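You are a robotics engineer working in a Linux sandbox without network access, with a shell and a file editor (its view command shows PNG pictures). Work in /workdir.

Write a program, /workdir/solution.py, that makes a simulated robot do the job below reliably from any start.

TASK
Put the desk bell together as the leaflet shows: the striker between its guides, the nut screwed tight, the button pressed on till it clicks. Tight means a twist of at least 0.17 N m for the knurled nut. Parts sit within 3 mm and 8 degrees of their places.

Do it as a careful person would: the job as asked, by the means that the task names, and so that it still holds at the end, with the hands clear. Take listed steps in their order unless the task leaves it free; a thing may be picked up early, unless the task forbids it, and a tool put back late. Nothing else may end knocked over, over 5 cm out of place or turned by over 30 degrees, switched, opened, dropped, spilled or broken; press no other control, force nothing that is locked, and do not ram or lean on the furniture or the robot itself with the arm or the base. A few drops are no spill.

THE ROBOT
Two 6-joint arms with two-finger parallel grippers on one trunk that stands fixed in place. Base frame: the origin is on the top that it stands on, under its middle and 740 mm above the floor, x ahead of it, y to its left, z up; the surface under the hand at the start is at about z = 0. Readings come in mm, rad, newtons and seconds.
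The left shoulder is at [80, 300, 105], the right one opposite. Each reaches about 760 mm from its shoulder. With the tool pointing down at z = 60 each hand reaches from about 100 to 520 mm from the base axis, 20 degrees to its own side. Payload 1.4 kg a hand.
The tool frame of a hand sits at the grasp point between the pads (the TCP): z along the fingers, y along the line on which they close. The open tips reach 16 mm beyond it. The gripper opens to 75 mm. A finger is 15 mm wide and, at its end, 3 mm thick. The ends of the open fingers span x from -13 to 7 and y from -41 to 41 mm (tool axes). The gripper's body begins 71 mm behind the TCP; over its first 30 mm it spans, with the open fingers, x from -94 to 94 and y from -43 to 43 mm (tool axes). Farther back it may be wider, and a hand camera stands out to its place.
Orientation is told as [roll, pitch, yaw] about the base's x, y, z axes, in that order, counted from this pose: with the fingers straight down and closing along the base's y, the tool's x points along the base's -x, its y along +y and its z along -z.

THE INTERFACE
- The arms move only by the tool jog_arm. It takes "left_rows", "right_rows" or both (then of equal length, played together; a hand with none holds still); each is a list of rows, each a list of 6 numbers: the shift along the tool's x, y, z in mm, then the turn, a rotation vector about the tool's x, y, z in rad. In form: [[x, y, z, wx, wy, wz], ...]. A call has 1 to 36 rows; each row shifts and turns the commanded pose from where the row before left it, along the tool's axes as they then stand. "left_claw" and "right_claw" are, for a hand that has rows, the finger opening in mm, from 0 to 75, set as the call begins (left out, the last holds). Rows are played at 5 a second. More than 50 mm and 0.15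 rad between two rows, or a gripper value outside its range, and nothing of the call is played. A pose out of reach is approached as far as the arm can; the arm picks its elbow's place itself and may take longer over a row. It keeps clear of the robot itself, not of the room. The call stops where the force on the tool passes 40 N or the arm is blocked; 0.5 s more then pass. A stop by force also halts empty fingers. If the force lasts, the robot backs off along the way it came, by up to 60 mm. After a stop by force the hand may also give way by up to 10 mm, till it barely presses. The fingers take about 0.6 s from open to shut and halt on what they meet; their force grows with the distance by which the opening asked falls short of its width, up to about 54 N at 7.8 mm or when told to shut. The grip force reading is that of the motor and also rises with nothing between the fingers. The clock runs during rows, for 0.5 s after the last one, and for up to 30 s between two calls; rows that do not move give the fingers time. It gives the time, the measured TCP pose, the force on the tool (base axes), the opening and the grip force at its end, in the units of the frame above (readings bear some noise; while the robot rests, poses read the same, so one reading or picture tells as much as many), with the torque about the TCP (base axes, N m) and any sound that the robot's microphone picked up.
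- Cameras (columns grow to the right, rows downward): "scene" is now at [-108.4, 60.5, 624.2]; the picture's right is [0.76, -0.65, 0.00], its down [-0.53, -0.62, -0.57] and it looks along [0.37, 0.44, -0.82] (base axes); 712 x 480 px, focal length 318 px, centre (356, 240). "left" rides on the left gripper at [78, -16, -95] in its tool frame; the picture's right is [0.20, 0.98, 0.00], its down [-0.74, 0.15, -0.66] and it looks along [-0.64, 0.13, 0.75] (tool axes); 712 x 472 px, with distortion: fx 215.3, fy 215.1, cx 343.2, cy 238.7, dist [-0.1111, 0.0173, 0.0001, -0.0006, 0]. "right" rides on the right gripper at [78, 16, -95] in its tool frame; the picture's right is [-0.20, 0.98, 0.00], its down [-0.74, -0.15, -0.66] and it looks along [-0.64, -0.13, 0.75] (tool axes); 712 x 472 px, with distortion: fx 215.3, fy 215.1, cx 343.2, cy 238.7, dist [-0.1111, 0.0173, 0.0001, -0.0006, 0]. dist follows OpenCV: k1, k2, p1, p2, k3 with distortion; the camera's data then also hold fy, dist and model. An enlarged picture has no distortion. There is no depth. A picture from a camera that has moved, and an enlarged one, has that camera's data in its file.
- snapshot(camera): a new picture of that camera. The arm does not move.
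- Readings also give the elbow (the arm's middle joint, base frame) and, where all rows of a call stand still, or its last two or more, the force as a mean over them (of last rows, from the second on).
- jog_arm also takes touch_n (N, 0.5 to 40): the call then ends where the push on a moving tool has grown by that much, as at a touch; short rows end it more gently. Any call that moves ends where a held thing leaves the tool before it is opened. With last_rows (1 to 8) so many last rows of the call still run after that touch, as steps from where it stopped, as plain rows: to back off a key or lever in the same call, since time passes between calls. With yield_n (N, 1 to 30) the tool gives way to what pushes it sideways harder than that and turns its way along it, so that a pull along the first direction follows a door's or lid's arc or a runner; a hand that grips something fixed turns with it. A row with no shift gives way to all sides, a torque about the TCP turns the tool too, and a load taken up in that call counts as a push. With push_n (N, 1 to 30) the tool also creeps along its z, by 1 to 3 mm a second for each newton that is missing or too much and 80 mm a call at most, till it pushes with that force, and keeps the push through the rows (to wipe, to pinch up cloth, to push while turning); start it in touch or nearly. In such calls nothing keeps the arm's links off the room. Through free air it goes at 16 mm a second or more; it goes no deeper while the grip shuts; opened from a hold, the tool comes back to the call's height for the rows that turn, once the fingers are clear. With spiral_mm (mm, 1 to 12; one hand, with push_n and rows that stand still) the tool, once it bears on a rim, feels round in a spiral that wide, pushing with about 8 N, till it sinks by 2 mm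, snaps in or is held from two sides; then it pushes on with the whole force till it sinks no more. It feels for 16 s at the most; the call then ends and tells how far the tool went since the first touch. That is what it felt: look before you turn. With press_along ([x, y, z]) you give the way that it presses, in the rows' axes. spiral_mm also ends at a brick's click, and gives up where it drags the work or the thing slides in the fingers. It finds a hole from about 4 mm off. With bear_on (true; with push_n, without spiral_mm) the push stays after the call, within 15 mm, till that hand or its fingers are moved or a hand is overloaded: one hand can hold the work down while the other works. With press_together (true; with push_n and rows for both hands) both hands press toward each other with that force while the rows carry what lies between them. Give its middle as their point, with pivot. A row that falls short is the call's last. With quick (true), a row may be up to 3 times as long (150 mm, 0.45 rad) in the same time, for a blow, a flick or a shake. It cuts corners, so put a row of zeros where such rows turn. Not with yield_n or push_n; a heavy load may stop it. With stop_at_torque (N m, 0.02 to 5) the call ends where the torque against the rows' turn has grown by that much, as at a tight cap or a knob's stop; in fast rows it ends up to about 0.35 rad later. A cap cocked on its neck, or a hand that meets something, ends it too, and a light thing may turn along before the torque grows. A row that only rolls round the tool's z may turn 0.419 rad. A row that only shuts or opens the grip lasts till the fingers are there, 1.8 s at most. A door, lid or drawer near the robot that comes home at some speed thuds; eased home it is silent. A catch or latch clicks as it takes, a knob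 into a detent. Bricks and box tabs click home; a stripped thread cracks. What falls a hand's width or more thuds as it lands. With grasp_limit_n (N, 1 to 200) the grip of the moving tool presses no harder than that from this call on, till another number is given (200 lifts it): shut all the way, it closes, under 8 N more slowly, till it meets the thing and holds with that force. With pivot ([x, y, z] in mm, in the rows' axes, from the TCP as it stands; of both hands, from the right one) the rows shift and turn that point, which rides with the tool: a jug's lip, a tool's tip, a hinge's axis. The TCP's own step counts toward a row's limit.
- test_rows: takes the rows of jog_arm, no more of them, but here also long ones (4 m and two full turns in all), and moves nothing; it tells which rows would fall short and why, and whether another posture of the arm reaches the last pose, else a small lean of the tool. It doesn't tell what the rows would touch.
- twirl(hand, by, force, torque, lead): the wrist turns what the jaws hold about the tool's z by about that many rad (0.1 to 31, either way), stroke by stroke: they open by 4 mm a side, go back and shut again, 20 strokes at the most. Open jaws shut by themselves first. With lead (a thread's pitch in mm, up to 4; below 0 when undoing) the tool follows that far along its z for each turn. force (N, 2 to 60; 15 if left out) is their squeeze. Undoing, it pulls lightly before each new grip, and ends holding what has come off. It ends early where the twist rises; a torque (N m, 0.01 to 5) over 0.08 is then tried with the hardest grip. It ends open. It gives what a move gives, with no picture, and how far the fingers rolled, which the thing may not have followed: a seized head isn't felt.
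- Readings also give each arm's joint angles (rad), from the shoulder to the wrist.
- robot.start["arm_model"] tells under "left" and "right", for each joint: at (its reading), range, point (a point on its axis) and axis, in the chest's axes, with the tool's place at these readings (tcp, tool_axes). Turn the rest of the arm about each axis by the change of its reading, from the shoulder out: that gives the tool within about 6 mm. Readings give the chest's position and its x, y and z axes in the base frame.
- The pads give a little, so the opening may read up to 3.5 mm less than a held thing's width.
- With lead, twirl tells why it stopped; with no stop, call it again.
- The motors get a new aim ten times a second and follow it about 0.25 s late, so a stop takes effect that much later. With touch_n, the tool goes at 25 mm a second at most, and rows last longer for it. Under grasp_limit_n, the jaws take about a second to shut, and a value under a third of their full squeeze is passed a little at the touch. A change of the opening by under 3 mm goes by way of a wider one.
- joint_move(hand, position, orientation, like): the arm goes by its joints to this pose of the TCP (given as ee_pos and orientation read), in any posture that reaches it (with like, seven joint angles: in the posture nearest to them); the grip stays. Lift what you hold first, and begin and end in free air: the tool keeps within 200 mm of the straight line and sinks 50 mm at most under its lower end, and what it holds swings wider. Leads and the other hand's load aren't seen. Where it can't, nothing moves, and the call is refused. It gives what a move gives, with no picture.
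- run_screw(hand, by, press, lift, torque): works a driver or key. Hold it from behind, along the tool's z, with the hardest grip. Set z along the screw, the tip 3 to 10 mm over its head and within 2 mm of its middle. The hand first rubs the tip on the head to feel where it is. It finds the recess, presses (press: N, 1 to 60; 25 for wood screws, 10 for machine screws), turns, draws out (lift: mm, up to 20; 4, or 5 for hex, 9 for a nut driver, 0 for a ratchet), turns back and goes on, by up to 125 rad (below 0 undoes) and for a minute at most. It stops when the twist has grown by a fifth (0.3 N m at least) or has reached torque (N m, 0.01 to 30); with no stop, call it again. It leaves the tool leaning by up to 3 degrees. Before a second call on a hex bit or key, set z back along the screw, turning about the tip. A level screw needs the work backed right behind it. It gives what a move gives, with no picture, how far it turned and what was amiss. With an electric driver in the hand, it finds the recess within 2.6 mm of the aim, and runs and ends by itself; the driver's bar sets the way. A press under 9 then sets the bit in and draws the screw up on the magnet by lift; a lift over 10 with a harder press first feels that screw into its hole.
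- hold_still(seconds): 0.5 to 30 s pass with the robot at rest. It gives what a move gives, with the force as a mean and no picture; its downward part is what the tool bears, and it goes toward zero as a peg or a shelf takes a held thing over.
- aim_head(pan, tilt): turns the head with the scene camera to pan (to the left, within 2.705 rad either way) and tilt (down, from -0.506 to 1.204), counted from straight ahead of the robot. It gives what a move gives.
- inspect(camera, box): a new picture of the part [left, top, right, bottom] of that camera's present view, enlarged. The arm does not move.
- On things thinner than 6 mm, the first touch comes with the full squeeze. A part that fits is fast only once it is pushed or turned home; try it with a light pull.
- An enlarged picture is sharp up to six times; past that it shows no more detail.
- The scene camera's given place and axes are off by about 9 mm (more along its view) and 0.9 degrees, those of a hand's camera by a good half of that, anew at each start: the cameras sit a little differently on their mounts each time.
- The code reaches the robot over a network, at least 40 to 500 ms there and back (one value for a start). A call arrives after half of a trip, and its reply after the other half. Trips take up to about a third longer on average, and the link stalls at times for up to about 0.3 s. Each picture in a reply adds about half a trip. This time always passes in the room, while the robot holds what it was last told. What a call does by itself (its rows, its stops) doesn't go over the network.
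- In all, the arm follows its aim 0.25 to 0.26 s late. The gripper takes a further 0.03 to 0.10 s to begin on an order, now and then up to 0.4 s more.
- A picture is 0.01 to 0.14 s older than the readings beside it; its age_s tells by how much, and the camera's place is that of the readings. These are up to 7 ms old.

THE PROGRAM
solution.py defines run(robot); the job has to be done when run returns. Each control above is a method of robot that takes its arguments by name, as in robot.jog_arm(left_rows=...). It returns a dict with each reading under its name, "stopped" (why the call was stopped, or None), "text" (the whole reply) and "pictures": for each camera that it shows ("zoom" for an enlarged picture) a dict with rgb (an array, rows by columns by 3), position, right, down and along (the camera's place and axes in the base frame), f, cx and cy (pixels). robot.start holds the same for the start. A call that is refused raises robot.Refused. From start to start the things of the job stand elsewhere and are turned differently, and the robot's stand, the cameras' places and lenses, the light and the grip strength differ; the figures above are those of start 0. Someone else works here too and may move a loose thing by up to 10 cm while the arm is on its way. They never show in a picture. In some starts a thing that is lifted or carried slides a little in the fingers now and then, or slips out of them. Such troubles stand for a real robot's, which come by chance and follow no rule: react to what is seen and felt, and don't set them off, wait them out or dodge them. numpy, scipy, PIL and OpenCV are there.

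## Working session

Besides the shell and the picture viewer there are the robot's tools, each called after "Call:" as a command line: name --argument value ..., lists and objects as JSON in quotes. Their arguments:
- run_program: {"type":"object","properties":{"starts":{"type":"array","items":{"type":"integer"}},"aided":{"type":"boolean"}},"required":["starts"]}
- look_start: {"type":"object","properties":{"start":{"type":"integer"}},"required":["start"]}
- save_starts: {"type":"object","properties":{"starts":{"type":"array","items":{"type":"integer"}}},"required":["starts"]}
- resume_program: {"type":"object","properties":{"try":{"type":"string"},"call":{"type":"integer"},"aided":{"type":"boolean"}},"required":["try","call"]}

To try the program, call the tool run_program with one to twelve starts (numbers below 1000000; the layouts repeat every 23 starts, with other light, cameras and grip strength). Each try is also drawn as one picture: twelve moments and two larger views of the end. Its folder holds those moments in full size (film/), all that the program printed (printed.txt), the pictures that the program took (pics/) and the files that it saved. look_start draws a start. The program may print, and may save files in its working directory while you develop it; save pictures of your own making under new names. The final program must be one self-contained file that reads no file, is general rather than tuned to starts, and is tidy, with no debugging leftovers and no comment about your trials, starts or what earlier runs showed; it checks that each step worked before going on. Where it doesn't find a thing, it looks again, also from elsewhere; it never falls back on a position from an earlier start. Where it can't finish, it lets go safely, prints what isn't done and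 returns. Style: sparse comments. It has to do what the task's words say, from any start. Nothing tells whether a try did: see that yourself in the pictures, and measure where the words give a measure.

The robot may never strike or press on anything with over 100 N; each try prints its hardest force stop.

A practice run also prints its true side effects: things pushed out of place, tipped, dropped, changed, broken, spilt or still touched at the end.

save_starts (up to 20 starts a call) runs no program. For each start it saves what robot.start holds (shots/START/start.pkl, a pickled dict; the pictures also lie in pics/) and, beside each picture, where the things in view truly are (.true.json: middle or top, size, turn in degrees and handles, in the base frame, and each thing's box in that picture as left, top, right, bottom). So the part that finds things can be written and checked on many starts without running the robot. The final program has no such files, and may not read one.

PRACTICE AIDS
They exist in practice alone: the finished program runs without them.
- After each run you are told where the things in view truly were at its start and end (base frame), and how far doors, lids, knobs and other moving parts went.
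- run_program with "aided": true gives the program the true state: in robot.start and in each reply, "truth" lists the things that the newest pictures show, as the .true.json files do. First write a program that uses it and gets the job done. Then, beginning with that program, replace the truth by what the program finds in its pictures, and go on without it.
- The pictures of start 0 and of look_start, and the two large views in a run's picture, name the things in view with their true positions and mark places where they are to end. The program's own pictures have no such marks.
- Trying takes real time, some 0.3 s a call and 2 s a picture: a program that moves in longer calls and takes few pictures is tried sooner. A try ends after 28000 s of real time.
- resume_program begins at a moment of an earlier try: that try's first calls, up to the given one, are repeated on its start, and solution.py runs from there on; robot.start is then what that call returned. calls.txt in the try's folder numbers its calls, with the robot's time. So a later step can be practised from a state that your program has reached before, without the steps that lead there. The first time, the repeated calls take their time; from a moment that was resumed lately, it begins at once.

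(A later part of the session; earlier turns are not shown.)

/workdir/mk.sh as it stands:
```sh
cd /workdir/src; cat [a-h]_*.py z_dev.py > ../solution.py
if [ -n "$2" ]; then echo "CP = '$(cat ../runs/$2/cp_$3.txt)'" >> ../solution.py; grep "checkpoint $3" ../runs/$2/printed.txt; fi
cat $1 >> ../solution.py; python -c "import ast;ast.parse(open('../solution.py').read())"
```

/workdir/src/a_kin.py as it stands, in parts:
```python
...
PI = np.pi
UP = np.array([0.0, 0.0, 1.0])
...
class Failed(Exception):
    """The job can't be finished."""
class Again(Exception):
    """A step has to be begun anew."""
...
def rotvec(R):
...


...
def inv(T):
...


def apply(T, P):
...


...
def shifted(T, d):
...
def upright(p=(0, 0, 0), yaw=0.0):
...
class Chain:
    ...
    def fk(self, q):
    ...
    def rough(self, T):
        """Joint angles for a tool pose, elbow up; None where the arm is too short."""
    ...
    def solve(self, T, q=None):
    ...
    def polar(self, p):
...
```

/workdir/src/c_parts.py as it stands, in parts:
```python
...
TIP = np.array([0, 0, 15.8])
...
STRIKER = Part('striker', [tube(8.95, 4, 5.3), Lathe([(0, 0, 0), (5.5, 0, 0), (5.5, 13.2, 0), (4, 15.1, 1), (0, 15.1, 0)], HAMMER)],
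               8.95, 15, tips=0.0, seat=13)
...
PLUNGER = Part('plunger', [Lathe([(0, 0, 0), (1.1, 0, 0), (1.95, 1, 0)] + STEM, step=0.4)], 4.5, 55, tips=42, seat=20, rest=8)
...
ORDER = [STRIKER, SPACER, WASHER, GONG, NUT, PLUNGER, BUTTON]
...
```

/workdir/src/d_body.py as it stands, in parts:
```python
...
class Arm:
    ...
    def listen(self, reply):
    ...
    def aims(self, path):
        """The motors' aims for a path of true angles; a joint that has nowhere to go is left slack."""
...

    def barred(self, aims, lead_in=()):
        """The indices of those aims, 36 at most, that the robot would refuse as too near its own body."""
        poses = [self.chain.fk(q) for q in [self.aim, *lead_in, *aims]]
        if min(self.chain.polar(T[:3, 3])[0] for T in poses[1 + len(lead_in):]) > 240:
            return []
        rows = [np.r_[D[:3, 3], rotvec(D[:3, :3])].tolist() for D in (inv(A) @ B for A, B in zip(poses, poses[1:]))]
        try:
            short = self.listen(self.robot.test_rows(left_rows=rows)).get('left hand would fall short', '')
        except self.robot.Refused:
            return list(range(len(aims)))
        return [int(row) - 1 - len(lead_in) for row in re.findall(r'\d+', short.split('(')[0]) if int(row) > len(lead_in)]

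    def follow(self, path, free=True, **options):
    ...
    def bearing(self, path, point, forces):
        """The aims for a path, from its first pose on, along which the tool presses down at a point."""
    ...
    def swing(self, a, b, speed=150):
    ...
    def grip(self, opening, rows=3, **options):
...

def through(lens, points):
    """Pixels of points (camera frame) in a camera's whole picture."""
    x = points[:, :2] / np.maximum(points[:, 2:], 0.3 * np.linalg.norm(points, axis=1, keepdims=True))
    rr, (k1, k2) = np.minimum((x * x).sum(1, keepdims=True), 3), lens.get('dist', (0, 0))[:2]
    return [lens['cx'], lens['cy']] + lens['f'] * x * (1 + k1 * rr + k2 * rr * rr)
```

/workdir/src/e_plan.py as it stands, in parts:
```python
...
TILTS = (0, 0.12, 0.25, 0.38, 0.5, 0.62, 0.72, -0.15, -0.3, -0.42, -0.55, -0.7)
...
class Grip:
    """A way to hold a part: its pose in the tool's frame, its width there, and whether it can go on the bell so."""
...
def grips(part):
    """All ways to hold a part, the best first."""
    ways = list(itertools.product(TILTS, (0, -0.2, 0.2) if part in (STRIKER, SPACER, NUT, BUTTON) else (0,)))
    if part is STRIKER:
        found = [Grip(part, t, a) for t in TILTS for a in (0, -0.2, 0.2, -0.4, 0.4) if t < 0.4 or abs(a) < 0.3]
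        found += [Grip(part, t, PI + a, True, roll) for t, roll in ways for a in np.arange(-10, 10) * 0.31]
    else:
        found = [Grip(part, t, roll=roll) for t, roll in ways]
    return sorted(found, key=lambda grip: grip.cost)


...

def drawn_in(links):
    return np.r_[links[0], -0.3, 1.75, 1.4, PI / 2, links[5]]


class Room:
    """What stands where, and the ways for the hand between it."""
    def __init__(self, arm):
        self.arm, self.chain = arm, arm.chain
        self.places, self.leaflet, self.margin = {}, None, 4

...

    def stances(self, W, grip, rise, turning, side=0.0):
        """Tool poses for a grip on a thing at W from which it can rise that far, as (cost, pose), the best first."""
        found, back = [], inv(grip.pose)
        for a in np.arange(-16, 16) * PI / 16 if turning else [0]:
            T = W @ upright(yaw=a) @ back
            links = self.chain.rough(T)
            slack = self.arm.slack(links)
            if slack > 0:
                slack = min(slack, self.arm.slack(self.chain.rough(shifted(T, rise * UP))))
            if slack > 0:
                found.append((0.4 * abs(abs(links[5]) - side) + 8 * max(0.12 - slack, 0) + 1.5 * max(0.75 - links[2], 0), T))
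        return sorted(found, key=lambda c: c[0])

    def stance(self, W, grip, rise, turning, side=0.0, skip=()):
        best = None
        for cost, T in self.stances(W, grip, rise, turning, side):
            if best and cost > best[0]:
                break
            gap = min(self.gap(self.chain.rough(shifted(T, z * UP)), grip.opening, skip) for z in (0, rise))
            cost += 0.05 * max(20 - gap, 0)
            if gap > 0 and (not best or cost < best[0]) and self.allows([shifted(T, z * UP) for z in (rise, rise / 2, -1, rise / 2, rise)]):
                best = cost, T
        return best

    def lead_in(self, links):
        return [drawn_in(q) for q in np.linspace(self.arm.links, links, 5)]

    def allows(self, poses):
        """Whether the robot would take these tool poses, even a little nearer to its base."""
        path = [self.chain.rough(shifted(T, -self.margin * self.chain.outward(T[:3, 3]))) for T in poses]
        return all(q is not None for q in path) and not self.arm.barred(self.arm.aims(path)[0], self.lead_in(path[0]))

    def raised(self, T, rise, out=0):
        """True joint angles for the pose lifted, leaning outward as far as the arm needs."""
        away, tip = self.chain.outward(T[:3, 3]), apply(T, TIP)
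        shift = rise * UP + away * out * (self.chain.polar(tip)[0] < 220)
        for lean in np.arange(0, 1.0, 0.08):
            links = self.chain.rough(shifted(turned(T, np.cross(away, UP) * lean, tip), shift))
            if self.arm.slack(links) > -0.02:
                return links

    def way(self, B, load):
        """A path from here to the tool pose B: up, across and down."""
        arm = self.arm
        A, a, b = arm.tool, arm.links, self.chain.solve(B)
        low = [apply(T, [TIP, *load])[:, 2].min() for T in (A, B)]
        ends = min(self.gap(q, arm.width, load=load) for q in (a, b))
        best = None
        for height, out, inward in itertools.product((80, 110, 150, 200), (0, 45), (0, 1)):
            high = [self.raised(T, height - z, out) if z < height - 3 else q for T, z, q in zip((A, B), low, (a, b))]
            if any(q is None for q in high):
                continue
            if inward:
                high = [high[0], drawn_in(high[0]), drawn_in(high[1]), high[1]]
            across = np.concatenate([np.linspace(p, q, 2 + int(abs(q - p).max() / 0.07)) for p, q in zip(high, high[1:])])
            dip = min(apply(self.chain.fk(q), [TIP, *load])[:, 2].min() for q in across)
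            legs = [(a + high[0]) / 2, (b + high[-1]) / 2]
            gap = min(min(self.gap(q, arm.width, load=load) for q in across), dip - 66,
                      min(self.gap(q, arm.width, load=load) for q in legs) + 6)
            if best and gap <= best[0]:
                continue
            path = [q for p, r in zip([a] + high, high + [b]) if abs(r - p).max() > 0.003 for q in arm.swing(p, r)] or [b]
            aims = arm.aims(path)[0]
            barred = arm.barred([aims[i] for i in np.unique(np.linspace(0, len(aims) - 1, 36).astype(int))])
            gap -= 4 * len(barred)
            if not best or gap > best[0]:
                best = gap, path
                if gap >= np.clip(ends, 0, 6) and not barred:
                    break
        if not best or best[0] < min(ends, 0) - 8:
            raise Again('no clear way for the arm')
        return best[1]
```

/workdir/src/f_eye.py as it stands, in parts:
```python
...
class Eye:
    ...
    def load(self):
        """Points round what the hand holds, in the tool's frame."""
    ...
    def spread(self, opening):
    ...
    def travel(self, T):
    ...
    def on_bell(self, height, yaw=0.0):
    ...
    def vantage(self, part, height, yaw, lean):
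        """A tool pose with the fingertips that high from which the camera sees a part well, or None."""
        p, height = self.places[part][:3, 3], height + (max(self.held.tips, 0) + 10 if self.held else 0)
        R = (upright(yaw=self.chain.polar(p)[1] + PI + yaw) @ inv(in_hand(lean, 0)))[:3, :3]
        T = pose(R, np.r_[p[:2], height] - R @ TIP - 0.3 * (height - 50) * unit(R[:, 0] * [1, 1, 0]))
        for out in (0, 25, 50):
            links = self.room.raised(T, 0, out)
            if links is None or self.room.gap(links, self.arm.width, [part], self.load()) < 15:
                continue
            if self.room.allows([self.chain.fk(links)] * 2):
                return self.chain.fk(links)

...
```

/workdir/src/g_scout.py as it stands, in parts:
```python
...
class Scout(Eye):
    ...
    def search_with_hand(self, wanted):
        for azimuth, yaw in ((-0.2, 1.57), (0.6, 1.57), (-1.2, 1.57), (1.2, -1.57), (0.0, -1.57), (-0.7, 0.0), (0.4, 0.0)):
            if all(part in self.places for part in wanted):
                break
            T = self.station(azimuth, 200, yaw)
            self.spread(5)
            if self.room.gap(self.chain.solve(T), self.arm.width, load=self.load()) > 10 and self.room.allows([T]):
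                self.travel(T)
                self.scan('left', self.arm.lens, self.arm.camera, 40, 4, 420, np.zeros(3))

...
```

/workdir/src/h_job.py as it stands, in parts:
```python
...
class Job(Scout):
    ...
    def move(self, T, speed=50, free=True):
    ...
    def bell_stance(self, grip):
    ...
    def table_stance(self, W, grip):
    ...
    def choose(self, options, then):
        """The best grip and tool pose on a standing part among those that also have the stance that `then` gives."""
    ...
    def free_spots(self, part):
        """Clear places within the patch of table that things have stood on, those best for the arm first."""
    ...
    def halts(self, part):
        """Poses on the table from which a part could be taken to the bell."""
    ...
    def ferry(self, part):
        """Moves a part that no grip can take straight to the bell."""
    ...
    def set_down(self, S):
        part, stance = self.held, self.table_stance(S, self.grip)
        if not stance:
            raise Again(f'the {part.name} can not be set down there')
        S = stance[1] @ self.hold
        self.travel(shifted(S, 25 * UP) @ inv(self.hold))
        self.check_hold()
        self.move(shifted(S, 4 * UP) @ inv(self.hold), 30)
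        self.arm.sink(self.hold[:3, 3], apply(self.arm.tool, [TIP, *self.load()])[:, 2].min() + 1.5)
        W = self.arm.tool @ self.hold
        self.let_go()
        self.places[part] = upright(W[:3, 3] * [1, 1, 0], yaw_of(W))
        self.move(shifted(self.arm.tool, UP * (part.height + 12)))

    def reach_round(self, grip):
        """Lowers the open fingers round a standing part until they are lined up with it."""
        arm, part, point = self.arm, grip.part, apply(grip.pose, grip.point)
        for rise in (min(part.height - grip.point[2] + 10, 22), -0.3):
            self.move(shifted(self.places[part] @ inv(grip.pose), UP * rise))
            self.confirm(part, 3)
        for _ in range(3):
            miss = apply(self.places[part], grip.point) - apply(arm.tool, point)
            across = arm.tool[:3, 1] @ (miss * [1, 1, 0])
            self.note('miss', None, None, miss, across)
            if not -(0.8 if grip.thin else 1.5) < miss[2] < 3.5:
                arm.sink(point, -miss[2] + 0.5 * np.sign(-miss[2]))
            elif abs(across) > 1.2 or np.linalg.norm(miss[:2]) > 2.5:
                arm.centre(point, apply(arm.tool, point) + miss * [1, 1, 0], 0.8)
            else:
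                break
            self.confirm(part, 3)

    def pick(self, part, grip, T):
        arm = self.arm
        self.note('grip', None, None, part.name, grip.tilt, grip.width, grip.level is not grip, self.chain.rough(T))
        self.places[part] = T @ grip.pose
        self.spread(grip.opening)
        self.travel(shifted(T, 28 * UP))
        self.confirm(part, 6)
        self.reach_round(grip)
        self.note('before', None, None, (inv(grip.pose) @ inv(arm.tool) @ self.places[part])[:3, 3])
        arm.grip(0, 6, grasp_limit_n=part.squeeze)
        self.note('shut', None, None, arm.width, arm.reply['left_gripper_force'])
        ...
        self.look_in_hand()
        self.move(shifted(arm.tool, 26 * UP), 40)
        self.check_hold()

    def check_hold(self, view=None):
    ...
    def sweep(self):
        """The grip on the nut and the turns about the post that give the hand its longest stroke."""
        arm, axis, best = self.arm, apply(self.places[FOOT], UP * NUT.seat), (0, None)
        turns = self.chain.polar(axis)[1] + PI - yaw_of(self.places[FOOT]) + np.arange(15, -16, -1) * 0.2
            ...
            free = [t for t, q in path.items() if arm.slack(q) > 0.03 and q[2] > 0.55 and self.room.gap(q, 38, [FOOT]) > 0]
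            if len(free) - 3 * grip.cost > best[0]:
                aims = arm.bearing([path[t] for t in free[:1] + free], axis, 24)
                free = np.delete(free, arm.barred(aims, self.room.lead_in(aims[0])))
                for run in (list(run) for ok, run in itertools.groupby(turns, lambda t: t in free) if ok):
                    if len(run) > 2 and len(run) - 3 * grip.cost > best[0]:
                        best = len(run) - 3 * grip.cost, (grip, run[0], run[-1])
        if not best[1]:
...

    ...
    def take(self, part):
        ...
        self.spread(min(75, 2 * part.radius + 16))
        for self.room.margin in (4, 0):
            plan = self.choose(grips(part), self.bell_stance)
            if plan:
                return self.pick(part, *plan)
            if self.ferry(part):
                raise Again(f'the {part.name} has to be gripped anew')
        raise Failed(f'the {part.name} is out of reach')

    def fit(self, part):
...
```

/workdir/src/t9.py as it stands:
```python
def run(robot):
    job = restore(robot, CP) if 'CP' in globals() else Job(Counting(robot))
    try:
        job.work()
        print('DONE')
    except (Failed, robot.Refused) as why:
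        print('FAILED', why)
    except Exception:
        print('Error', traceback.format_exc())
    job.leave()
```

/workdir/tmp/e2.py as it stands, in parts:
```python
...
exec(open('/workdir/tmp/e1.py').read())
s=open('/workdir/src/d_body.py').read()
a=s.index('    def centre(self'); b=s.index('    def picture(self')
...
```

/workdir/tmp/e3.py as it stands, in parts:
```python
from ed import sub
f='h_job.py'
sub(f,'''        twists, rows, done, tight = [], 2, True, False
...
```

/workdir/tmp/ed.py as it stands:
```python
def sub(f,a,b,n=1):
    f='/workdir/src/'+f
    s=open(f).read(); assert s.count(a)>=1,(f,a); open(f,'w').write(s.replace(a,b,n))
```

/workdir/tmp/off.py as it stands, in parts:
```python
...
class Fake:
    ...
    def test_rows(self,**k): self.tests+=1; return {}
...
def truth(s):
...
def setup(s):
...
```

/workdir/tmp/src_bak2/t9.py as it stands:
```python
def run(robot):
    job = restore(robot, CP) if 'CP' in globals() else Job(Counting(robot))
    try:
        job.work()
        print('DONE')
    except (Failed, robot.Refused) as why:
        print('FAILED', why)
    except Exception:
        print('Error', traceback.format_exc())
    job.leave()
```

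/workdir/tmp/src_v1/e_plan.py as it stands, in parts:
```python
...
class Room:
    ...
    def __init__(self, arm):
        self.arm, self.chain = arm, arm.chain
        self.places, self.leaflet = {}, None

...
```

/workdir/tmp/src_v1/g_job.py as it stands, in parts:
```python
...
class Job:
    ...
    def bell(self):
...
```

```bash
cd /workdir && ./py - <<'E'
from ed import sub
sub('d_body.py',"""    def barred(self, aims, lead_in=()):
        \"\"\"The indices of those aims, 36 at most, that the robot would refuse as too near its own body.\"\"\"
        poses = [self.chain.fk(q) for q in [self.aim, *lead_in, *aims]]
        if min(self.chain.polar(T[:3, 3])[0] for T in poses[1 + len(lead_in):]) > 240:
            return []
        rows = [np.r_[D[:3, 3], rotvec(D[:3, :3])].tolist() for D in (inv(A) @ B for A, B in zip(poses, poses[1:]))]
        try:
            short = self.listen(self.robot.test_rows(left_rows=rows)).get('left hand would fall short', '')
        except self.robot.Refused:
            return list(range(len(aims)))
        return [int(row) - 1 - len(lead_in) for row in re.findall(r'\\d+', short.split('(')[0]) if int(row) > len(lead_in)]
""","""    def allows(self, path):
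        \"\"\"Whether the robot would take the hand along a path near its own body.\"\"\"
        lead_in = [drawn_in(q) for q in np.linspace(self.links, path[0], 5)]
        poses = [self.chain.fk(q) for q in [self.aim, *lead_in, *self.aims(path)[0]]]
        rows = [np.r_[D[:3, 3], rotvec(D[:3, :3])].tolist() for D in (inv(A) @ B for A, B in zip(poses, poses[1:]))]
        try:
            short = self.listen(self.robot.test_rows(left_rows=rows)).get('left hand would fall short', '')
        except self.robot.Refused:
            return False
        return all(int(row) <= len(lead_in) for row in re.findall(r'\\d+', short.split('(')[0]))
""")
sub('e_plan.py',"""def drawn_in(links):
    return np.r_[links[0], -0.3, 1.75, 1.4, PI / 2, links[5]]
""","""def backed(T, W, rise):
    \"\"\"A tool pose drawn back from a thing at W: along the fingers from the table, straight up from a peg or the bell.\"\"\"
    return shifted(T, rise * (T[:3, 2] / T[2, 2] if W[2, 3] < 4 else UP))
""")
sub('d_body.py',"""def through(lens, points):""","""def drawn_in(links):
    return np.r_[links[0], -0.3, 1.75, 1.4, PI / 2, links[5]]


def through(lens, points):""")
sub('e_plan.py',"self.places, self.leaflet, self.margin = {}, None, 4","self.places, self.leaflet = {}, None")
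s=open('src/e_plan.py').read()
a=s.index('    def stances(');b=s.index('    def raised(')
s=s[:a]+'''    def stances(self, W, grip, rise, turning, side=0.0):
        """Tool poses for a grip on a thing at W from which it can rise that far, as (cost, pose, clearance), the best first."""
        found, back = [], inv(grip.pose)
        for a in np.arange(-16, 16) * PI / 16 if turning else [0]:
            T = W @ upright(yaw=a) @ back
            links = self.chain.rough(T)
            if self.arm.slack(links) > 0:
                high = self.chain.rough(backed(T, W, rise))
                slack = min(self.arm.slack(links), self.arm.slack(high))
                clearance = slack > 0 and min(self.clearance(q, grip.opening) for q in (links, high))
                if slack > 0 and clearance > -3:
                    cost = 0.4 * abs(abs(links[5]) - side) + 8 * max(0.12 - slack, 0) + 1.5 * max(0.75 - links[2], 0)
                    found.append((cost + 0.25 * max(16 - clearance, 0), T, clearance))
        return sorted(found, key=lambda c: c[0])

    def stance(self, W, grip, rise, turning, side=0.0, skip=()):
        best = None
        for cost, T, clearance in self.stances(W, grip, rise, turning, side):
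            if best and cost > best[0]:
                break
            path = [self.chain.rough(backed(T, W, z * rise)) for z in (1, 0.5, 0, 0.5, 1)]
            gap = min(self.gap(q, grip.opening, skip) for q in path[:3:2])
            cost += 0.05 * max(20 - gap, 0)
            if gap > 0 and (not best or cost < best[0]) and (clearance > 12 or self.arm.allows(path)):
                best = cost, T
        return best

    def free(self, links, skip=(), load=()):
        return self.gap(links, self.arm.width, skip, load) > 12 and self.clearance(links, self.arm.width) > 15

'''+s[b:]
a=s.index('    def way(')
s=s[:a]+'''    def way(self, B, load):
        """A path from here to the tool pose B: up, across and down."""
        def room(path):
            return np.min([(self.gap(q, arm.width, load=load), self.clearance(q, arm.width)) for q in path], 0)

        arm, best = self.arm, (14, None)
        A, a, b = arm.tool, arm.links, self.chain.solve(B)
        low = [apply(T, [TIP, *load])[:, 2].min() for T in (A, B)]
        wanted = np.minimum(room([a, b]) - 1, [6, 14])
        for height, out, inward in itertools.product((80, 110, 150, 200), (0, 40, 80), (0, 1)):
            high = [self.raised(T, max(height - z, 0), out) if z < height - 3 or out else q for T, z, q in zip((A, B), low, (a, b))]
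            if any(q is None for q in high):
                continue
            if inward:
                high = [high[0], drawn_in(high[0]), drawn_in(high[1]), high[1]]
            across = np.concatenate([np.linspace(p, q, 2 + int(abs(q - p).max() / 0.07)) for p, q in zip(high, high[1:])])
            dip = min(apply(self.chain.fk(q), [TIP, *load])[:, 2].min() for q in across)
            legs = [p + (q - p) * s for p, q in ((a, high[0]), (b, high[-1])) for s in (0.33, 0.67)]
            short = max(*(wanted - room(across)), *(wanted - room(legs) - [6, 0]), 72 - dip)
            if short < best[0]:
                best = short, [a, *high, b]
            if short <= 0:
                break
        if not best[1]:
            raise Again('no clear way for the arm')
        return [q for p, r in zip(best[1], best[1][1:]) if abs(r - p).max() > 0.003 for q in arm.swing(p, r)] or [b]
'''
open('src/e_plan.py','w').write(s)
sub('f_eye.py',"""            if links is None or self.room.gap(links, self.arm.width, [part], self.load()) < 15:
                continue
            if self.room.allows([self.chain.fk(links)] * 2):
                return""","""            if links is not None and self.room.free(links, [part], self.load()):
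                return""")
sub('g_scout.py',"if self.room.gap(self.chain.solve(T), self.arm.width, load=self.load()) > 10 and self.room.allows([T]):","if self.room.free(self.chain.solve(T), load=self.load()):")
sub('h_job.py',"""                aims = arm.bearing([path[t] for t in free[:1] + free], axis, 24)
                free = np.delete(free, arm.barred(aims, self.room.lead_in(aims[0])))
""","""                aims = arm.bearing([path[t] for t in free[:1] + free], axis, 24)
                free = [t for t, aim in zip(free, aims) if self.room.clearance(aim + self.body.x[:6], 38) > 5]
""")
sub('h_job.py',"""        for self.room.margin in (4, 0):
            plan = self.choose(grips(part), self.bell_stance)
            if plan:
                return self.pick(part, *plan)
            if self.ferry(part):
                raise Again(f'the {part.name} has to be gripped anew')
        raise Failed(f'the {part.name} is out of reach')
""","""        plan = self.choose(grips(part), self.bell_stance)
        if plan:
            return self.pick(part, *plan)
        if not self.ferry(part):
            raise Failed(f'the {part.name} is out of reach')
        raise Again(f'the {part.name} has to be gripped anew')
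""")
sub('h_job.py',"""        self.travel(shifted(S, 25 * UP) @ inv(self.hold))
        self.check_hold()
        self.move(shifted(S, 4 * UP) @ inv(self.hold), 30)
""","""        self.travel(backed(S @ inv(self.hold), S, 25))
        self.check_hold()
        self.move(backed(S @ inv(self.hold), S, 4), 30)
""")
sub('h_job.py',"""        self.move(shifted(self.arm.tool, UP * (part.height + 12)))
""","""        self.move(backed(self.arm.tool, S, part.height + 12))
""")
sub('h_job.py',"self.move(shifted(self.places[part] @ inv(grip.pose), UP * rise))","self.move(backed(self.places[part] @ inv(grip.pose), self.places[part], rise))")
sub('h_job.py',"""        self.places[part] = T @ grip.pose
        self.spread(grip.opening)
        self.travel(shifted(T, 28 * UP))
""","""        W = self.places[part] = T @ grip.pose
        self.spread(grip.opening)
        self.travel(backed(T, W, 28))
""")
sub('h_job.py',"self.move(shifted(arm.tool, 26 * UP), 40)","self.move(backed(arm.tool, W, 26), 40)")
sub('h_job.py',"""        if not stance:
            raise Again('the bell is out of reach with this grip')
""","""        if not stance:
            for S in self.halts(part) if part is not PLUNGER else ():
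                if self.table_stance(S, self.grip):
                    self.set_down(S)
                    break
            raise Again(f'the {part.name} has to be gripped anew')
""")
E
cat > tmp/n2.py <<'E'
exec(open('tmp/off.py').read())
for s in map(int,sys.argv[1:]):
    job=setup(s); room=job.room
    for part in ORDER:
        if part not in job.places: continue
        t=time.time(); job.robot.tests=0
        r,az=job.chain.polar(job.places[part][:3,3])
        plan=job.choose(grips(part),job.bell_stance); kind='direct'
        if not plan:
            kind='ferry'
            options = [g for g in grips(part) if room.stances(job.places[part], g, 28, part is not STRIKER)]
            for S in job.halts(part) if options else ():
                plan=job.choose(options, lambda g: job.table_stance(S, g.level))
                if plan: break
        if not plan: print(s,part.name,int(r),'NONE'); continue
        g,T=plan; q=job.chain.rough(T)
        c=room.clearance(q,g.opening); gap=room.gap(q,g.opening,[part])
        if c<20 or g.tilt or kind!='direct' or gap<8 or g.level is not g or time.time()-t>3:
            print(s,part.name,int(r),int(np.degrees(az)),kind,'tilt',g.tilt,'roll',g.level is not g,'w',g.width,'clear %.0f gap %.0f slack %.2f'%(c,gap,job.arm.slack(q)),q,'tests',job.robot.tests,'%.1fs'%(time.time()-t))
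        job.places.pop(part); job.built[part]=part.seat
    g,a,b=job.sweep(); print(s,'sweep',g.tilt,round(a-b,1))
E
(./py tmp/n2.py 0 1 2 3 4 5 6 7 8 9 10 11 > tmp/o1.txt 2>&1 & ./py tmp/n2.py 12 13 14 15 16 17 18 19 20 21 22 > tmp/o2.txt 2>&1; wait); cat tmp/o1.txt tmp/o2.txt
```

```text
0 washer 483 19 direct tilt 0.25 roll False w 22 clear 192 gap 41 slack 0.46 [-0.35  0.82  1.05  1.03  1.55 -0.08] tests 0 0.1s
0 gong 183 -40 direct tilt 0 roll False w 58 clear 19 gap 45 slack 0.62 [ 0.7  -0.07  2.34  0.87  1.57  0.05] tests 0 0.0s
0 plunger 573 24 direct tilt 0.62 roll False w 9.0 clear 246 gap 62 slack 0.77 [-0.43  0.82  0.99  0.72  1.59  0.03] tests 0 0.0s
0 button 95 -1 direct tilt -0.3 roll False w 16 clear 19 gap 25 slack 0.42 [-0.32 -0.15  2.5   1.07  1.47  0.35] tests 2 0.1s
0 sweep 0 4.0
1 spacer 478 10 direct tilt 0.25 roll False w 16.88 clear 194 gap 56 slack 0.48 [-0.19  0.79  1.09  1.01  1.56 -0.03] tests 0 0.1s
1 washer 470 23 direct tilt 0.12 roll False w 22 clear 154 gap 41 slack 0.24 [-0.42  0.93  0.84  1.25  1.58  0.07] tests 0 0.1s
1 plunger 570 24 direct tilt 0.62 roll False w 9.0 clear 249 gap 62 slack 0.78 [-0.42  0.8   1.02  0.71  1.61  0.05] tests 0 0.0s
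1 button 85 11 direct tilt -0.42 roll False w 16 clear 17 gap 14 slack 0.39 [-0.7  -0.07  2.51  1.1   1.42  0.35] tests 2 0.2s
1 sweep -0.15 4.4
2 washer 451 17 direct tilt 0.12 roll False w 22 clear 167 gap 30 slack 0.33 [-0.31  0.82  1.04  1.16  1.56 -0.07] tests 0 0.0s
2 plunger 551 19 direct tilt 0.5 roll False w 9.0 clear 211 gap 64 slack 0.57 [-0.34  0.86  0.87  0.92  1.52 -0.09] tests 0 0.0s
2 button 88 -40 direct tilt -0.3 roll False w 16 clear 15 gap 22 slack 0.42 [ 0.29 -0.18  2.53  1.07  1.46  0.37] tests 3 0.1s
2 sweep 0 4.0
3 washer 470 16 direct tilt 0.12 roll False w 22 clear 151 gap 36 slack 0.24 [-0.28  0.93  0.84  1.25  1.56 -0.09] tests 0 0.1s
3 plunger 551 22 direct tilt 0.5 roll False w 9.0 clear 213 gap 75 slack 0.58 [-0.4   0.86  0.87  0.91  1.57 -0.01] tests 0 0.0s
3 sweep 0 4.0
4 button 94 -58 direct tilt -0.3 roll False w 16 clear 10 gap 2 slack 0.42 [ 0.61 -0.17  2.52  1.07  1.45  0.4 ] tests 7 0.3s
4 sweep 0 4.0
5 washer 503 17 direct tilt 0.25 roll False w 22 clear 175 gap 45 slack 0.37 [-0.3   0.93  0.84  1.12  1.55 -0.09] tests 0 0.0s
5 plunger 570 24 direct tilt 0.62 roll False w 9.0 clear 247 gap 62 slack 0.78 [-0.44  0.8   1.01  0.71  1.55 -0.03] tests 0 0.0s
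5 button 84 24 direct tilt -0.55 roll False w 16 clear 13 gap 5 slack 0.34 [-0.76  0.12  2.41  1.15  1.46  0.19] tests 5 0.2s
5 sweep -0.15 4.4
6 washer 465 26 direct tilt 0.12 roll False w 22 clear 157 gap 38 slack 0.27 [-0.45  0.9   0.91  1.22  1.56 -0.07] tests 0 0.0s
6 plunger 533 34 direct tilt 0.5 roll False w 9.0 clear 226 gap 77 slack 0.65 [-0.6   0.75  1.05  0.84  1.56 -0.02] tests 0 0.0s
6 sweep -0.15 4.4
7 spacer 487 29 direct tilt 0.25 roll False w 16.88 clear 188 gap 44 slack 0.44 [-0.52  0.83  1.01  1.05  1.55 -0.08] tests 0 0.1s
7 plunger 448 17 direct tilt 0.25 roll False w 9.0 clear 184 gap 66 slack 0.44 [-0.3   0.64  1.2   1.05  1.57 -0.01] tests 0 0.1s
7 button 150 -47 direct tilt 0 roll False w 16 clear 17 gap 52 slack 0.54 [ 0.69 -0.24  2.47  0.91  1.57  0.49] tests 0 0.0s
7 sweep -0.15 4.4
8 gong 105 -33 direct tilt -0.15 roll False w 58 clear 15 gap 32 slack 0.46 [ 0.29 -0.28  2.55  1.01  1.5   0.46] tests 1 0.1s
8 button 85 -143 direct tilt -0.7 roll False w 16 clear 10 gap 3 slack 0.28 [2.3  0.3  2.33 1.21 1.49 0.09] tests 10 0.4s
8 sweep -0.15 4.4
9 nut 120 -43 direct tilt -0.15 roll False w 25.0 clear 19 gap 19 slack 0.46 [ 0.36 -0.3   2.55  1.    1.47  0.75] tests 2 0.1s
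9 sweep -0.15 4.4
10 spacer 112 -44 direct tilt 0 roll False w 16.88 clear 14 gap 17 slack 0.46 [ 0.58 -0.44  2.55  1.03  1.57  0.53] tests 2 0.1s
10 button 139 -105 direct tilt -0.3 roll False w 16 clear 22 gap 14 slack 0.45 [ 2.18 -0.01  2.38  1.04  1.72 -0.5 ] tests 4 0.2s
10 sweep -0.15 4.4
11 sweep 0 4.0
12 spacer 544 16 direct tilt 0.38 roll False w 16.88 clear 191 gap 48 slack 0.45 [-0.28  1.    0.73  1.04  1.57  0.01] tests 0 0.0s
12 plunger 425 24 direct tilt 0.12 roll False w 9.0 clear 159 gap 120 slack 0.28 [-0.43  0.68  1.13  1.21  1.58  0.07] tests 0 0.0s
12 sweep -0.15 4.4
13 washer 450 31 direct tilt 0.12 roll False w 22 clear 170 gap 37 slack 0.34 [-0.54  0.81  1.06  1.15  1.57  0.01] tests 0 0.0s
13 plunger 524 38 direct tilt 0.38 roll False w 9.0 clear 184 gap 91 slack 0.40 [-0.68  0.88  0.79  1.09  1.6   0.07] tests 0 0.0s
13 sweep -0.15 4.4
14 striker 82 -129 direct tilt -0.15 roll True w 11.0 clear 7 gap 16 slack 0.30 [ 2.68 -0.26  2.53  1.12  1.52 -0.72] tests 3 0.3s
14 spacer 173 75 direct tilt 0 roll False w 16.88 clear 18 gap 34 slack 0.55 [-1.35 -0.14  2.34  0.94  1.57  0.12] tests 0 0.0s
14 sweep 0 3.8
15 plunger 450 16 direct tilt 0.25 roll False w 9.0 clear 184 gap 75 slack 0.43 [-0.29  0.65  1.19  1.06  1.57  0.01] tests 0 0.1s
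15 sweep -0.15 4.4
16 washer 469 9 direct tilt 0.12 roll False w 22 clear 152 gap 26 slack 0.25 [-0.16  0.92  0.86  1.24  1.56 -0.11] tests 0 0.0s
16 button 89 -47 direct tilt -0.3 roll False w 16 clear 16 gap 15 slack 0.42 [ 0.44 -0.18  2.53  1.07  1.46  0.36] tests 2 0.1s
16 sweep 0 4.0
17 striker 280 45 ferry tilt 0 roll False w 11.0 clear 135 gap 38 slack 0.25 [-0.63  0.01  2.24  0.9   1.57 -1.77] tests 0 0.8s
17 sweep 0 4.0
18 striker 107 -4 direct tilt -0.15 roll False w 11.0 clear 17 gap 20 slack 0.47 [-0.07 -0.18  2.44  1.02  1.53  0.3 ] tests 4 0.1s
18 nut 106 -55 direct tilt -0.15 roll False w 25.0 clear 16 gap 15 slack 0.45 [ 0.63 -0.3   2.56  1.02  1.49  0.54] tests 2 0.1s
18 plunger 400 11 direct tilt 0.12 roll False w 9.0 clear 160 gap 78 slack 0.35 [-0.19  0.57  1.31  1.14  1.56 -0.08] tests 0 0.1s
18 sweep -0.15 4.4
19 washer 500 11 direct tilt 0.25 roll False w 22 clear 178 gap 26 slack 0.39 [-0.2   0.91  0.87  1.11  1.56 -0.03] tests 0 0.0s
19 plunger 588 16 direct tilt 0.62 roll False w 9.0 clear 235 gap 62 slack 0.69 [-0.27  0.91  0.81  0.8   1.62  0.07] tests 0 0.0s
19 button 109 54 direct tilt -0.3 roll False w 16 clear 17 gap 16 slack 0.45 [-0.44 -0.18  2.53  1.04  1.74 -0.6 ] tests 2 0.1s
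19 sweep 0 4.0
20 plunger 412 8 direct tilt 0.12 roll False w 9.0 clear 162 gap 90 slack 0.32 [-0.15  0.62  1.23  1.17  1.58  0.04] tests 0 0.0s
20 sweep -0.15 4.4
21 plunger 530 22 direct tilt 0.5 roll False w 9.0 clear 229 gap 77 slack 0.66 [-0.38  0.74  1.07  0.83  1.6   0.06] tests 0 0.0s
21 sweep -0.15 4.4
22 striker 289 NONE
22 spacer 235 31 direct tilt -0.3 roll False w 16.88 clear 91 gap 33 slack 0.28 [-0.57  0.39  1.84  1.21  1.56  0.04] tests 0 0.1s
22 gong 210 0 direct tilt -0.15 roll False w 58 clear 61 gap 20 slack 0.49 [ 0.03  0.18  2.12  1.    1.58 -0.03] tests 0 0.1s
22 nut 219 -39 direct tilt -0.15 roll False w 25.0 clear 68 gap 21 slack 0.48 [ 0.74  0.21  2.08  1.01  1.6  -0.18] tests 0 0.1s
22 button 260 -27 direct tilt -0.3 roll False w 16 clear 106 gap 51 slack 0.28 [0.46 0.49 1.74 1.21 1.56 0.05] tests 0 0.1s
22 sweep 0.38 2.4
```

```bash
cd /workdir && sed -i 's/len(free) - 3 \* grip.cost/len(free) - 6 * grip.cost/; s/len(run) - 3 \* grip.cost/len(run) - 6 * grip.cost/g; s/apply(self.places\[FOOT\], UP \* NUT.seat), (0, None)/apply(self.places[FOOT], UP * NUT.seat), (-np.inf, None)/' src/h_job.py && cat > tmp/n3.py <<'E'
exec(open('tmp/off.py').read())
job=setup(22); room=job.room
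print({n:(t['centre'],t['yaw']) for n,t in truth(22).items()})
ok=[g for g in grips(STRIKER) if job.bell_stance(g)]
for g in ok[:20]:
    st=job.bell_stance(g); print(g.tilt,g.width,g.level is not g,round(g.cost,2),round(st[0],2),job.chain.rough(st[1]))
print(len(ok))
for g in grips(STRIKER):
    if g.fits and g.level is g:
        T=job.on_bell(13)@inv(g.pose); q=job.chain.rough(T); q2=job.chain.rough(shifted(T,54*UP))
        if q is not None and job.arm.slack(q)>-0.1: print(g.tilt,g.width,q,round(job.arm.slack(q),2),q2,round(job.arm.slack(q2),2))
print(len(job.free_spots(STRIKER)), list(job.halts(STRIKER))[:2]); print(job.sweep()[0].tilt)
E
./py tmp/n3.py
```

```text
{'foot': ([430.0, 633.0, 28.0], 26.0), 'striker': ([342.0, 380.0, 8.0], 75.0), 'spacer': ([261.0, 423.0, 11.0], 35.0), 'gong': ([270.0, 297.0, 14.0], 64.0), 'nut': ([230.0, 161.0, 5.0], -53.0), 'button': ([291.0, 180.0, 6.0], -136.0), 'board': ([519.0, 378.0, 13.0], -123.0)}
0
99 []Traceback (most recent call last):
  File "/workdir/tmp/n3.py", line 12, in <module>
    print(len(job.free_spots(STRIKER)), list(job.halts(STRIKER))[:2]); print(job.sweep()[0].tilt)
                                                                             ~~~~~~~~~^^
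  File "<string>", line 1482, in sweep
  File "<string>", line 634, in bearing
    return _broadcast_to(array, shape, subok=subok, readonly=True)
    raise ValueError('all elements of broadcast shape must be non-'
                     'negative')
ValueError: all elements of broadcast shape must be non-negative
```

```bash
cd /workdir && ./py - <<'E'
from ed import sub
sub('h_job.py',"if len(free) - 6 * grip.cost > best[0]:","if len(free) > 2 and len(free) - 6 * grip.cost > best[0]:")
sub('e_plan.py',"""        found += [Grip(part, t, PI + a, True, roll)""","""        found += [Grip(part, t, PI) for t in TILTS if t > -0.2]
        found += [Grip(part, t, PI + a, True, roll)""")
E
./py tmp/n3.py; sed -i 's/if c<20 or/if part is STRIKER or c<20 or/; s/,.w.,g.width,/,"w",g.width,"turn %.1f"%yaw_of(inv(in_hand(g.tilt,0))@g.pose),/' tmp/n2.py; (./py tmp/n2.py 0 1 2 3 4 5 6 7 8 9 10 11 > tmp/o1.txt 2>&1 & ./py tmp/n2.py 12 13 14 15 16 17 18 19 20 21 22 > tmp/o2.txt 2>&1; wait); cat tmp/o1.txt tmp/o2.txt | grep -E "striker|sweep [^0]|NONE|Error"
```

```text
{'foot': ([430.0, 633.0, 28.0], 26.0), 'striker': ([342.0, 380.0, 8.0], 75.0), 'spacer': ([261.0, 423.0, 11.0], 35.0), 'gong': ([270.0, 297.0, 14.0], 64.0), 'nut': ([230.0, 161.0, 5.0], -53.0), 'button': ([291.0, 180.0, 6.0], -136.0), 'board': ([519.0, 378.0, 13.0], -123.0)}
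0.25 17.9 False 0.75 0.55 [-0.73  0.9   0.89  1.11  1.5  -0.27]
0.38 17.9 False 1.14 0.45 [-0.75  0.74  1.19  0.85  1.46 -0.27]
0.5 17.9 False 1.5 0.45 [-0.76  0.63  1.41  0.63  1.43 -0.27]
0.62 17.9 False 1.86 0.45 [-0.77  0.53  1.6   0.41  1.39 -0.26]
0.72 17.9 False 2.16 0.85 [-0.79  0.47  1.75  0.23  1.35 -0.25]
5
0.25 17.9 [-0.73  0.9   0.89  1.11  1.5  -0.27] 0.38 [-0.73  0.97  0.55  1.38  1.5  -0.27] 0.11
0.38 17.9 [-0.75  0.74  1.19  0.85  1.46 -0.27] 0.64 [-0.75  0.74  0.98  1.06  1.46 -0.27] 0.43
0.5 17.9 [-0.76  0.63  1.41  0.63  1.43 -0.27] 0.87 [-0.76  0.6   1.24  0.82  1.43 -0.27] 0.67
0.62 17.9 [-0.77  0.53  1.6   0.41  1.39 -0.26] 1.08 [-0.77  0.49  1.46  0.61  1.39 -0.26] 0.89
0.72 17.9 [-0.79  0.47  1.75  0.23  1.35 -0.25] 1.26 [-0.79  0.41  1.61  0.43  1.35 -0.25] 1.06
99 [array([[ 0.5 ,  0.87,  0.  , 77.68],
       [-0.87,  0.5 ,  0.  , 50.73],
       [ 0.  ,  0.  ,  1.  ,  0.  ],
       [ 0.  ,  0.  ,  0.  ,  1.  ]]), array([[ 0.17,  0.98,  0.  , 77.68],
       [-0.98,  0.17,  0.  , 50.73],
       [ 0.  ,  0.  ,  1.  ,  0.  ],
       [ 0.  ,  0.  ,  0.  ,  1.  ]])]
0.25
0 striker 303 22 direct tilt 0 roll False w 11.0 turn -2.5 clear 150 gap 25 slack 0.09 [-0.56  0.08  2.16  0.9   1.57  1.92] tests 0 0.1s
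1 striker 370 16 direct tilt 0 roll False w 17.9 turn 3.1 clear 212 gap 45 slack 0.45 [-0.36  0.57  1.53  1.04  1.57  0.68] tests 0 0.1s
2 striker 407 30 direct tilt 0 roll False w 17.9 turn 0.4 clear 256 gap 65 slack 0.44 [-0.64  0.58  1.51  1.05  1.57  1.51] tests 0 0.1s
3 striker 351 41 direct tilt 0 roll False w 17.9 turn 0.0 clear 161 gap 54 slack 0.47 [-0.68  0.52  1.6   1.02  1.57 -0.39] tests 0 0.1s
4 striker 401 18 direct tilt 0 roll False w 17.9 turn 0.4 clear 259 gap 31 slack 0.43 [-0.42  0.59  1.5   1.06  1.57  1.32] tests 0 0.1s
5 striker 426 31 direct tilt 0 roll False w 11.0 turn -2.5 clear 257 gap 74 slack 0.39 [-0.68  0.61  1.43  1.1   1.57  1.49] tests 0 0.1s
6 striker 398 14 direct tilt 0 roll False w 17.9 turn 0.0 clear 233 gap 23 slack 0.42 [-0.16  0.61  1.46  1.07  1.57 -1.12] tests 0 0.1s
7 striker 268 35 direct tilt 0 roll False w 17.9 turn 0.0 clear 121 gap 29 slack 0.61 [-0.5   0.18  2.08  0.89  1.57 -0.85] tests 0 0.1s
8 striker 255 15 direct tilt 0 roll False w 17.9 turn 0.0 clear 85 gap 19 slack 0.60 [-0.23  0.19  2.07  0.89  1.57 -0.28] tests 0 0.1s
10 striker 117 10 direct tilt 0 roll False w 17.9 turn 0.0 clear 21 gap 41 slack 0.42 [-0.4  -0.4   2.59  0.96  1.57  0.6 ] tests 1 0.1s
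11 striker 247 24 direct tilt 0 roll False w 17.9 turn -0.4 clear 80 gap 44 slack 0.61 [-0.43  0.17  2.09  0.88  1.57  0.02] tests 0 0.1s
12 striker 275 44 direct tilt 0 roll False w 17.9 turn 0.0 clear 121 gap 64 slack 0.60 [-0.66  0.2   2.05  0.89  1.57 -0.88] tests 0 0.1s
13 striker 336 33 direct tilt 0 roll False w 11.0 turn 2.5 clear 153 gap 24 slack 0.44 [-0.55  0.52  1.57  1.05  1.57 -0.05] tests 0 0.1s
14 striker 82 -129 direct tilt -0.15 roll True w 11.0 turn 2.8 clear 7 gap 16 slack 0.30 [ 2.68 -0.26  2.53  1.12  1.52 -0.72] tests 3 0.3s
15 striker 156 12 direct tilt 0 roll False w 17.9 turn 3.1 clear 46 gap 31 slack 0.45 [ 0.05 -0.35  2.56  0.94  1.57 -1.29] tests 0 0.1s
16 striker 268 9 direct tilt 0 roll False w 17.9 turn 0.4 clear 160 gap 26 slack 0.61 [-0.31  0.16  2.1   0.88  1.57  1.03] tests 0 0.1s
17 striker 280 45 ferry tilt 0 roll False w 11.0 turn 1.9 clear 135 gap 38 slack 0.25 [-0.63  0.01  2.24  0.9   1.57 -1.77] tests 0 0.8s
18 striker 107 -4 direct tilt -0.15 roll False w 11.0 turn 2.5 clear 17 gap 20 slack 0.47 [-0.07 -0.18  2.44  1.02  1.53  0.3 ] tests 4 0.1s
19 striker 298 40 direct tilt 0 roll False w 17.9 turn 3.1 clear 168 gap 37 slack 0.59 [-0.57  0.24  2.    0.9   1.57 -1.18] tests 0 0.1s
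21 striker 408 44 direct tilt 0 roll False w 17.9 turn 0.4 clear 258 gap 65 slack 0.42 [-0.89  0.61  1.47  1.07  1.57  1.4 ] tests 0 0.1s
22 striker 289 14 direct tilt 0.25 roll False w 17.9 turn 3.1 clear 173 gap 31 slack 0.71 [-0.25  0.12  2.12  0.78  1.79  1.04] tests 0 0.1s
```

```bash
cd /workdir && sh mk.sh t9.py
```

```text
(no output)
```

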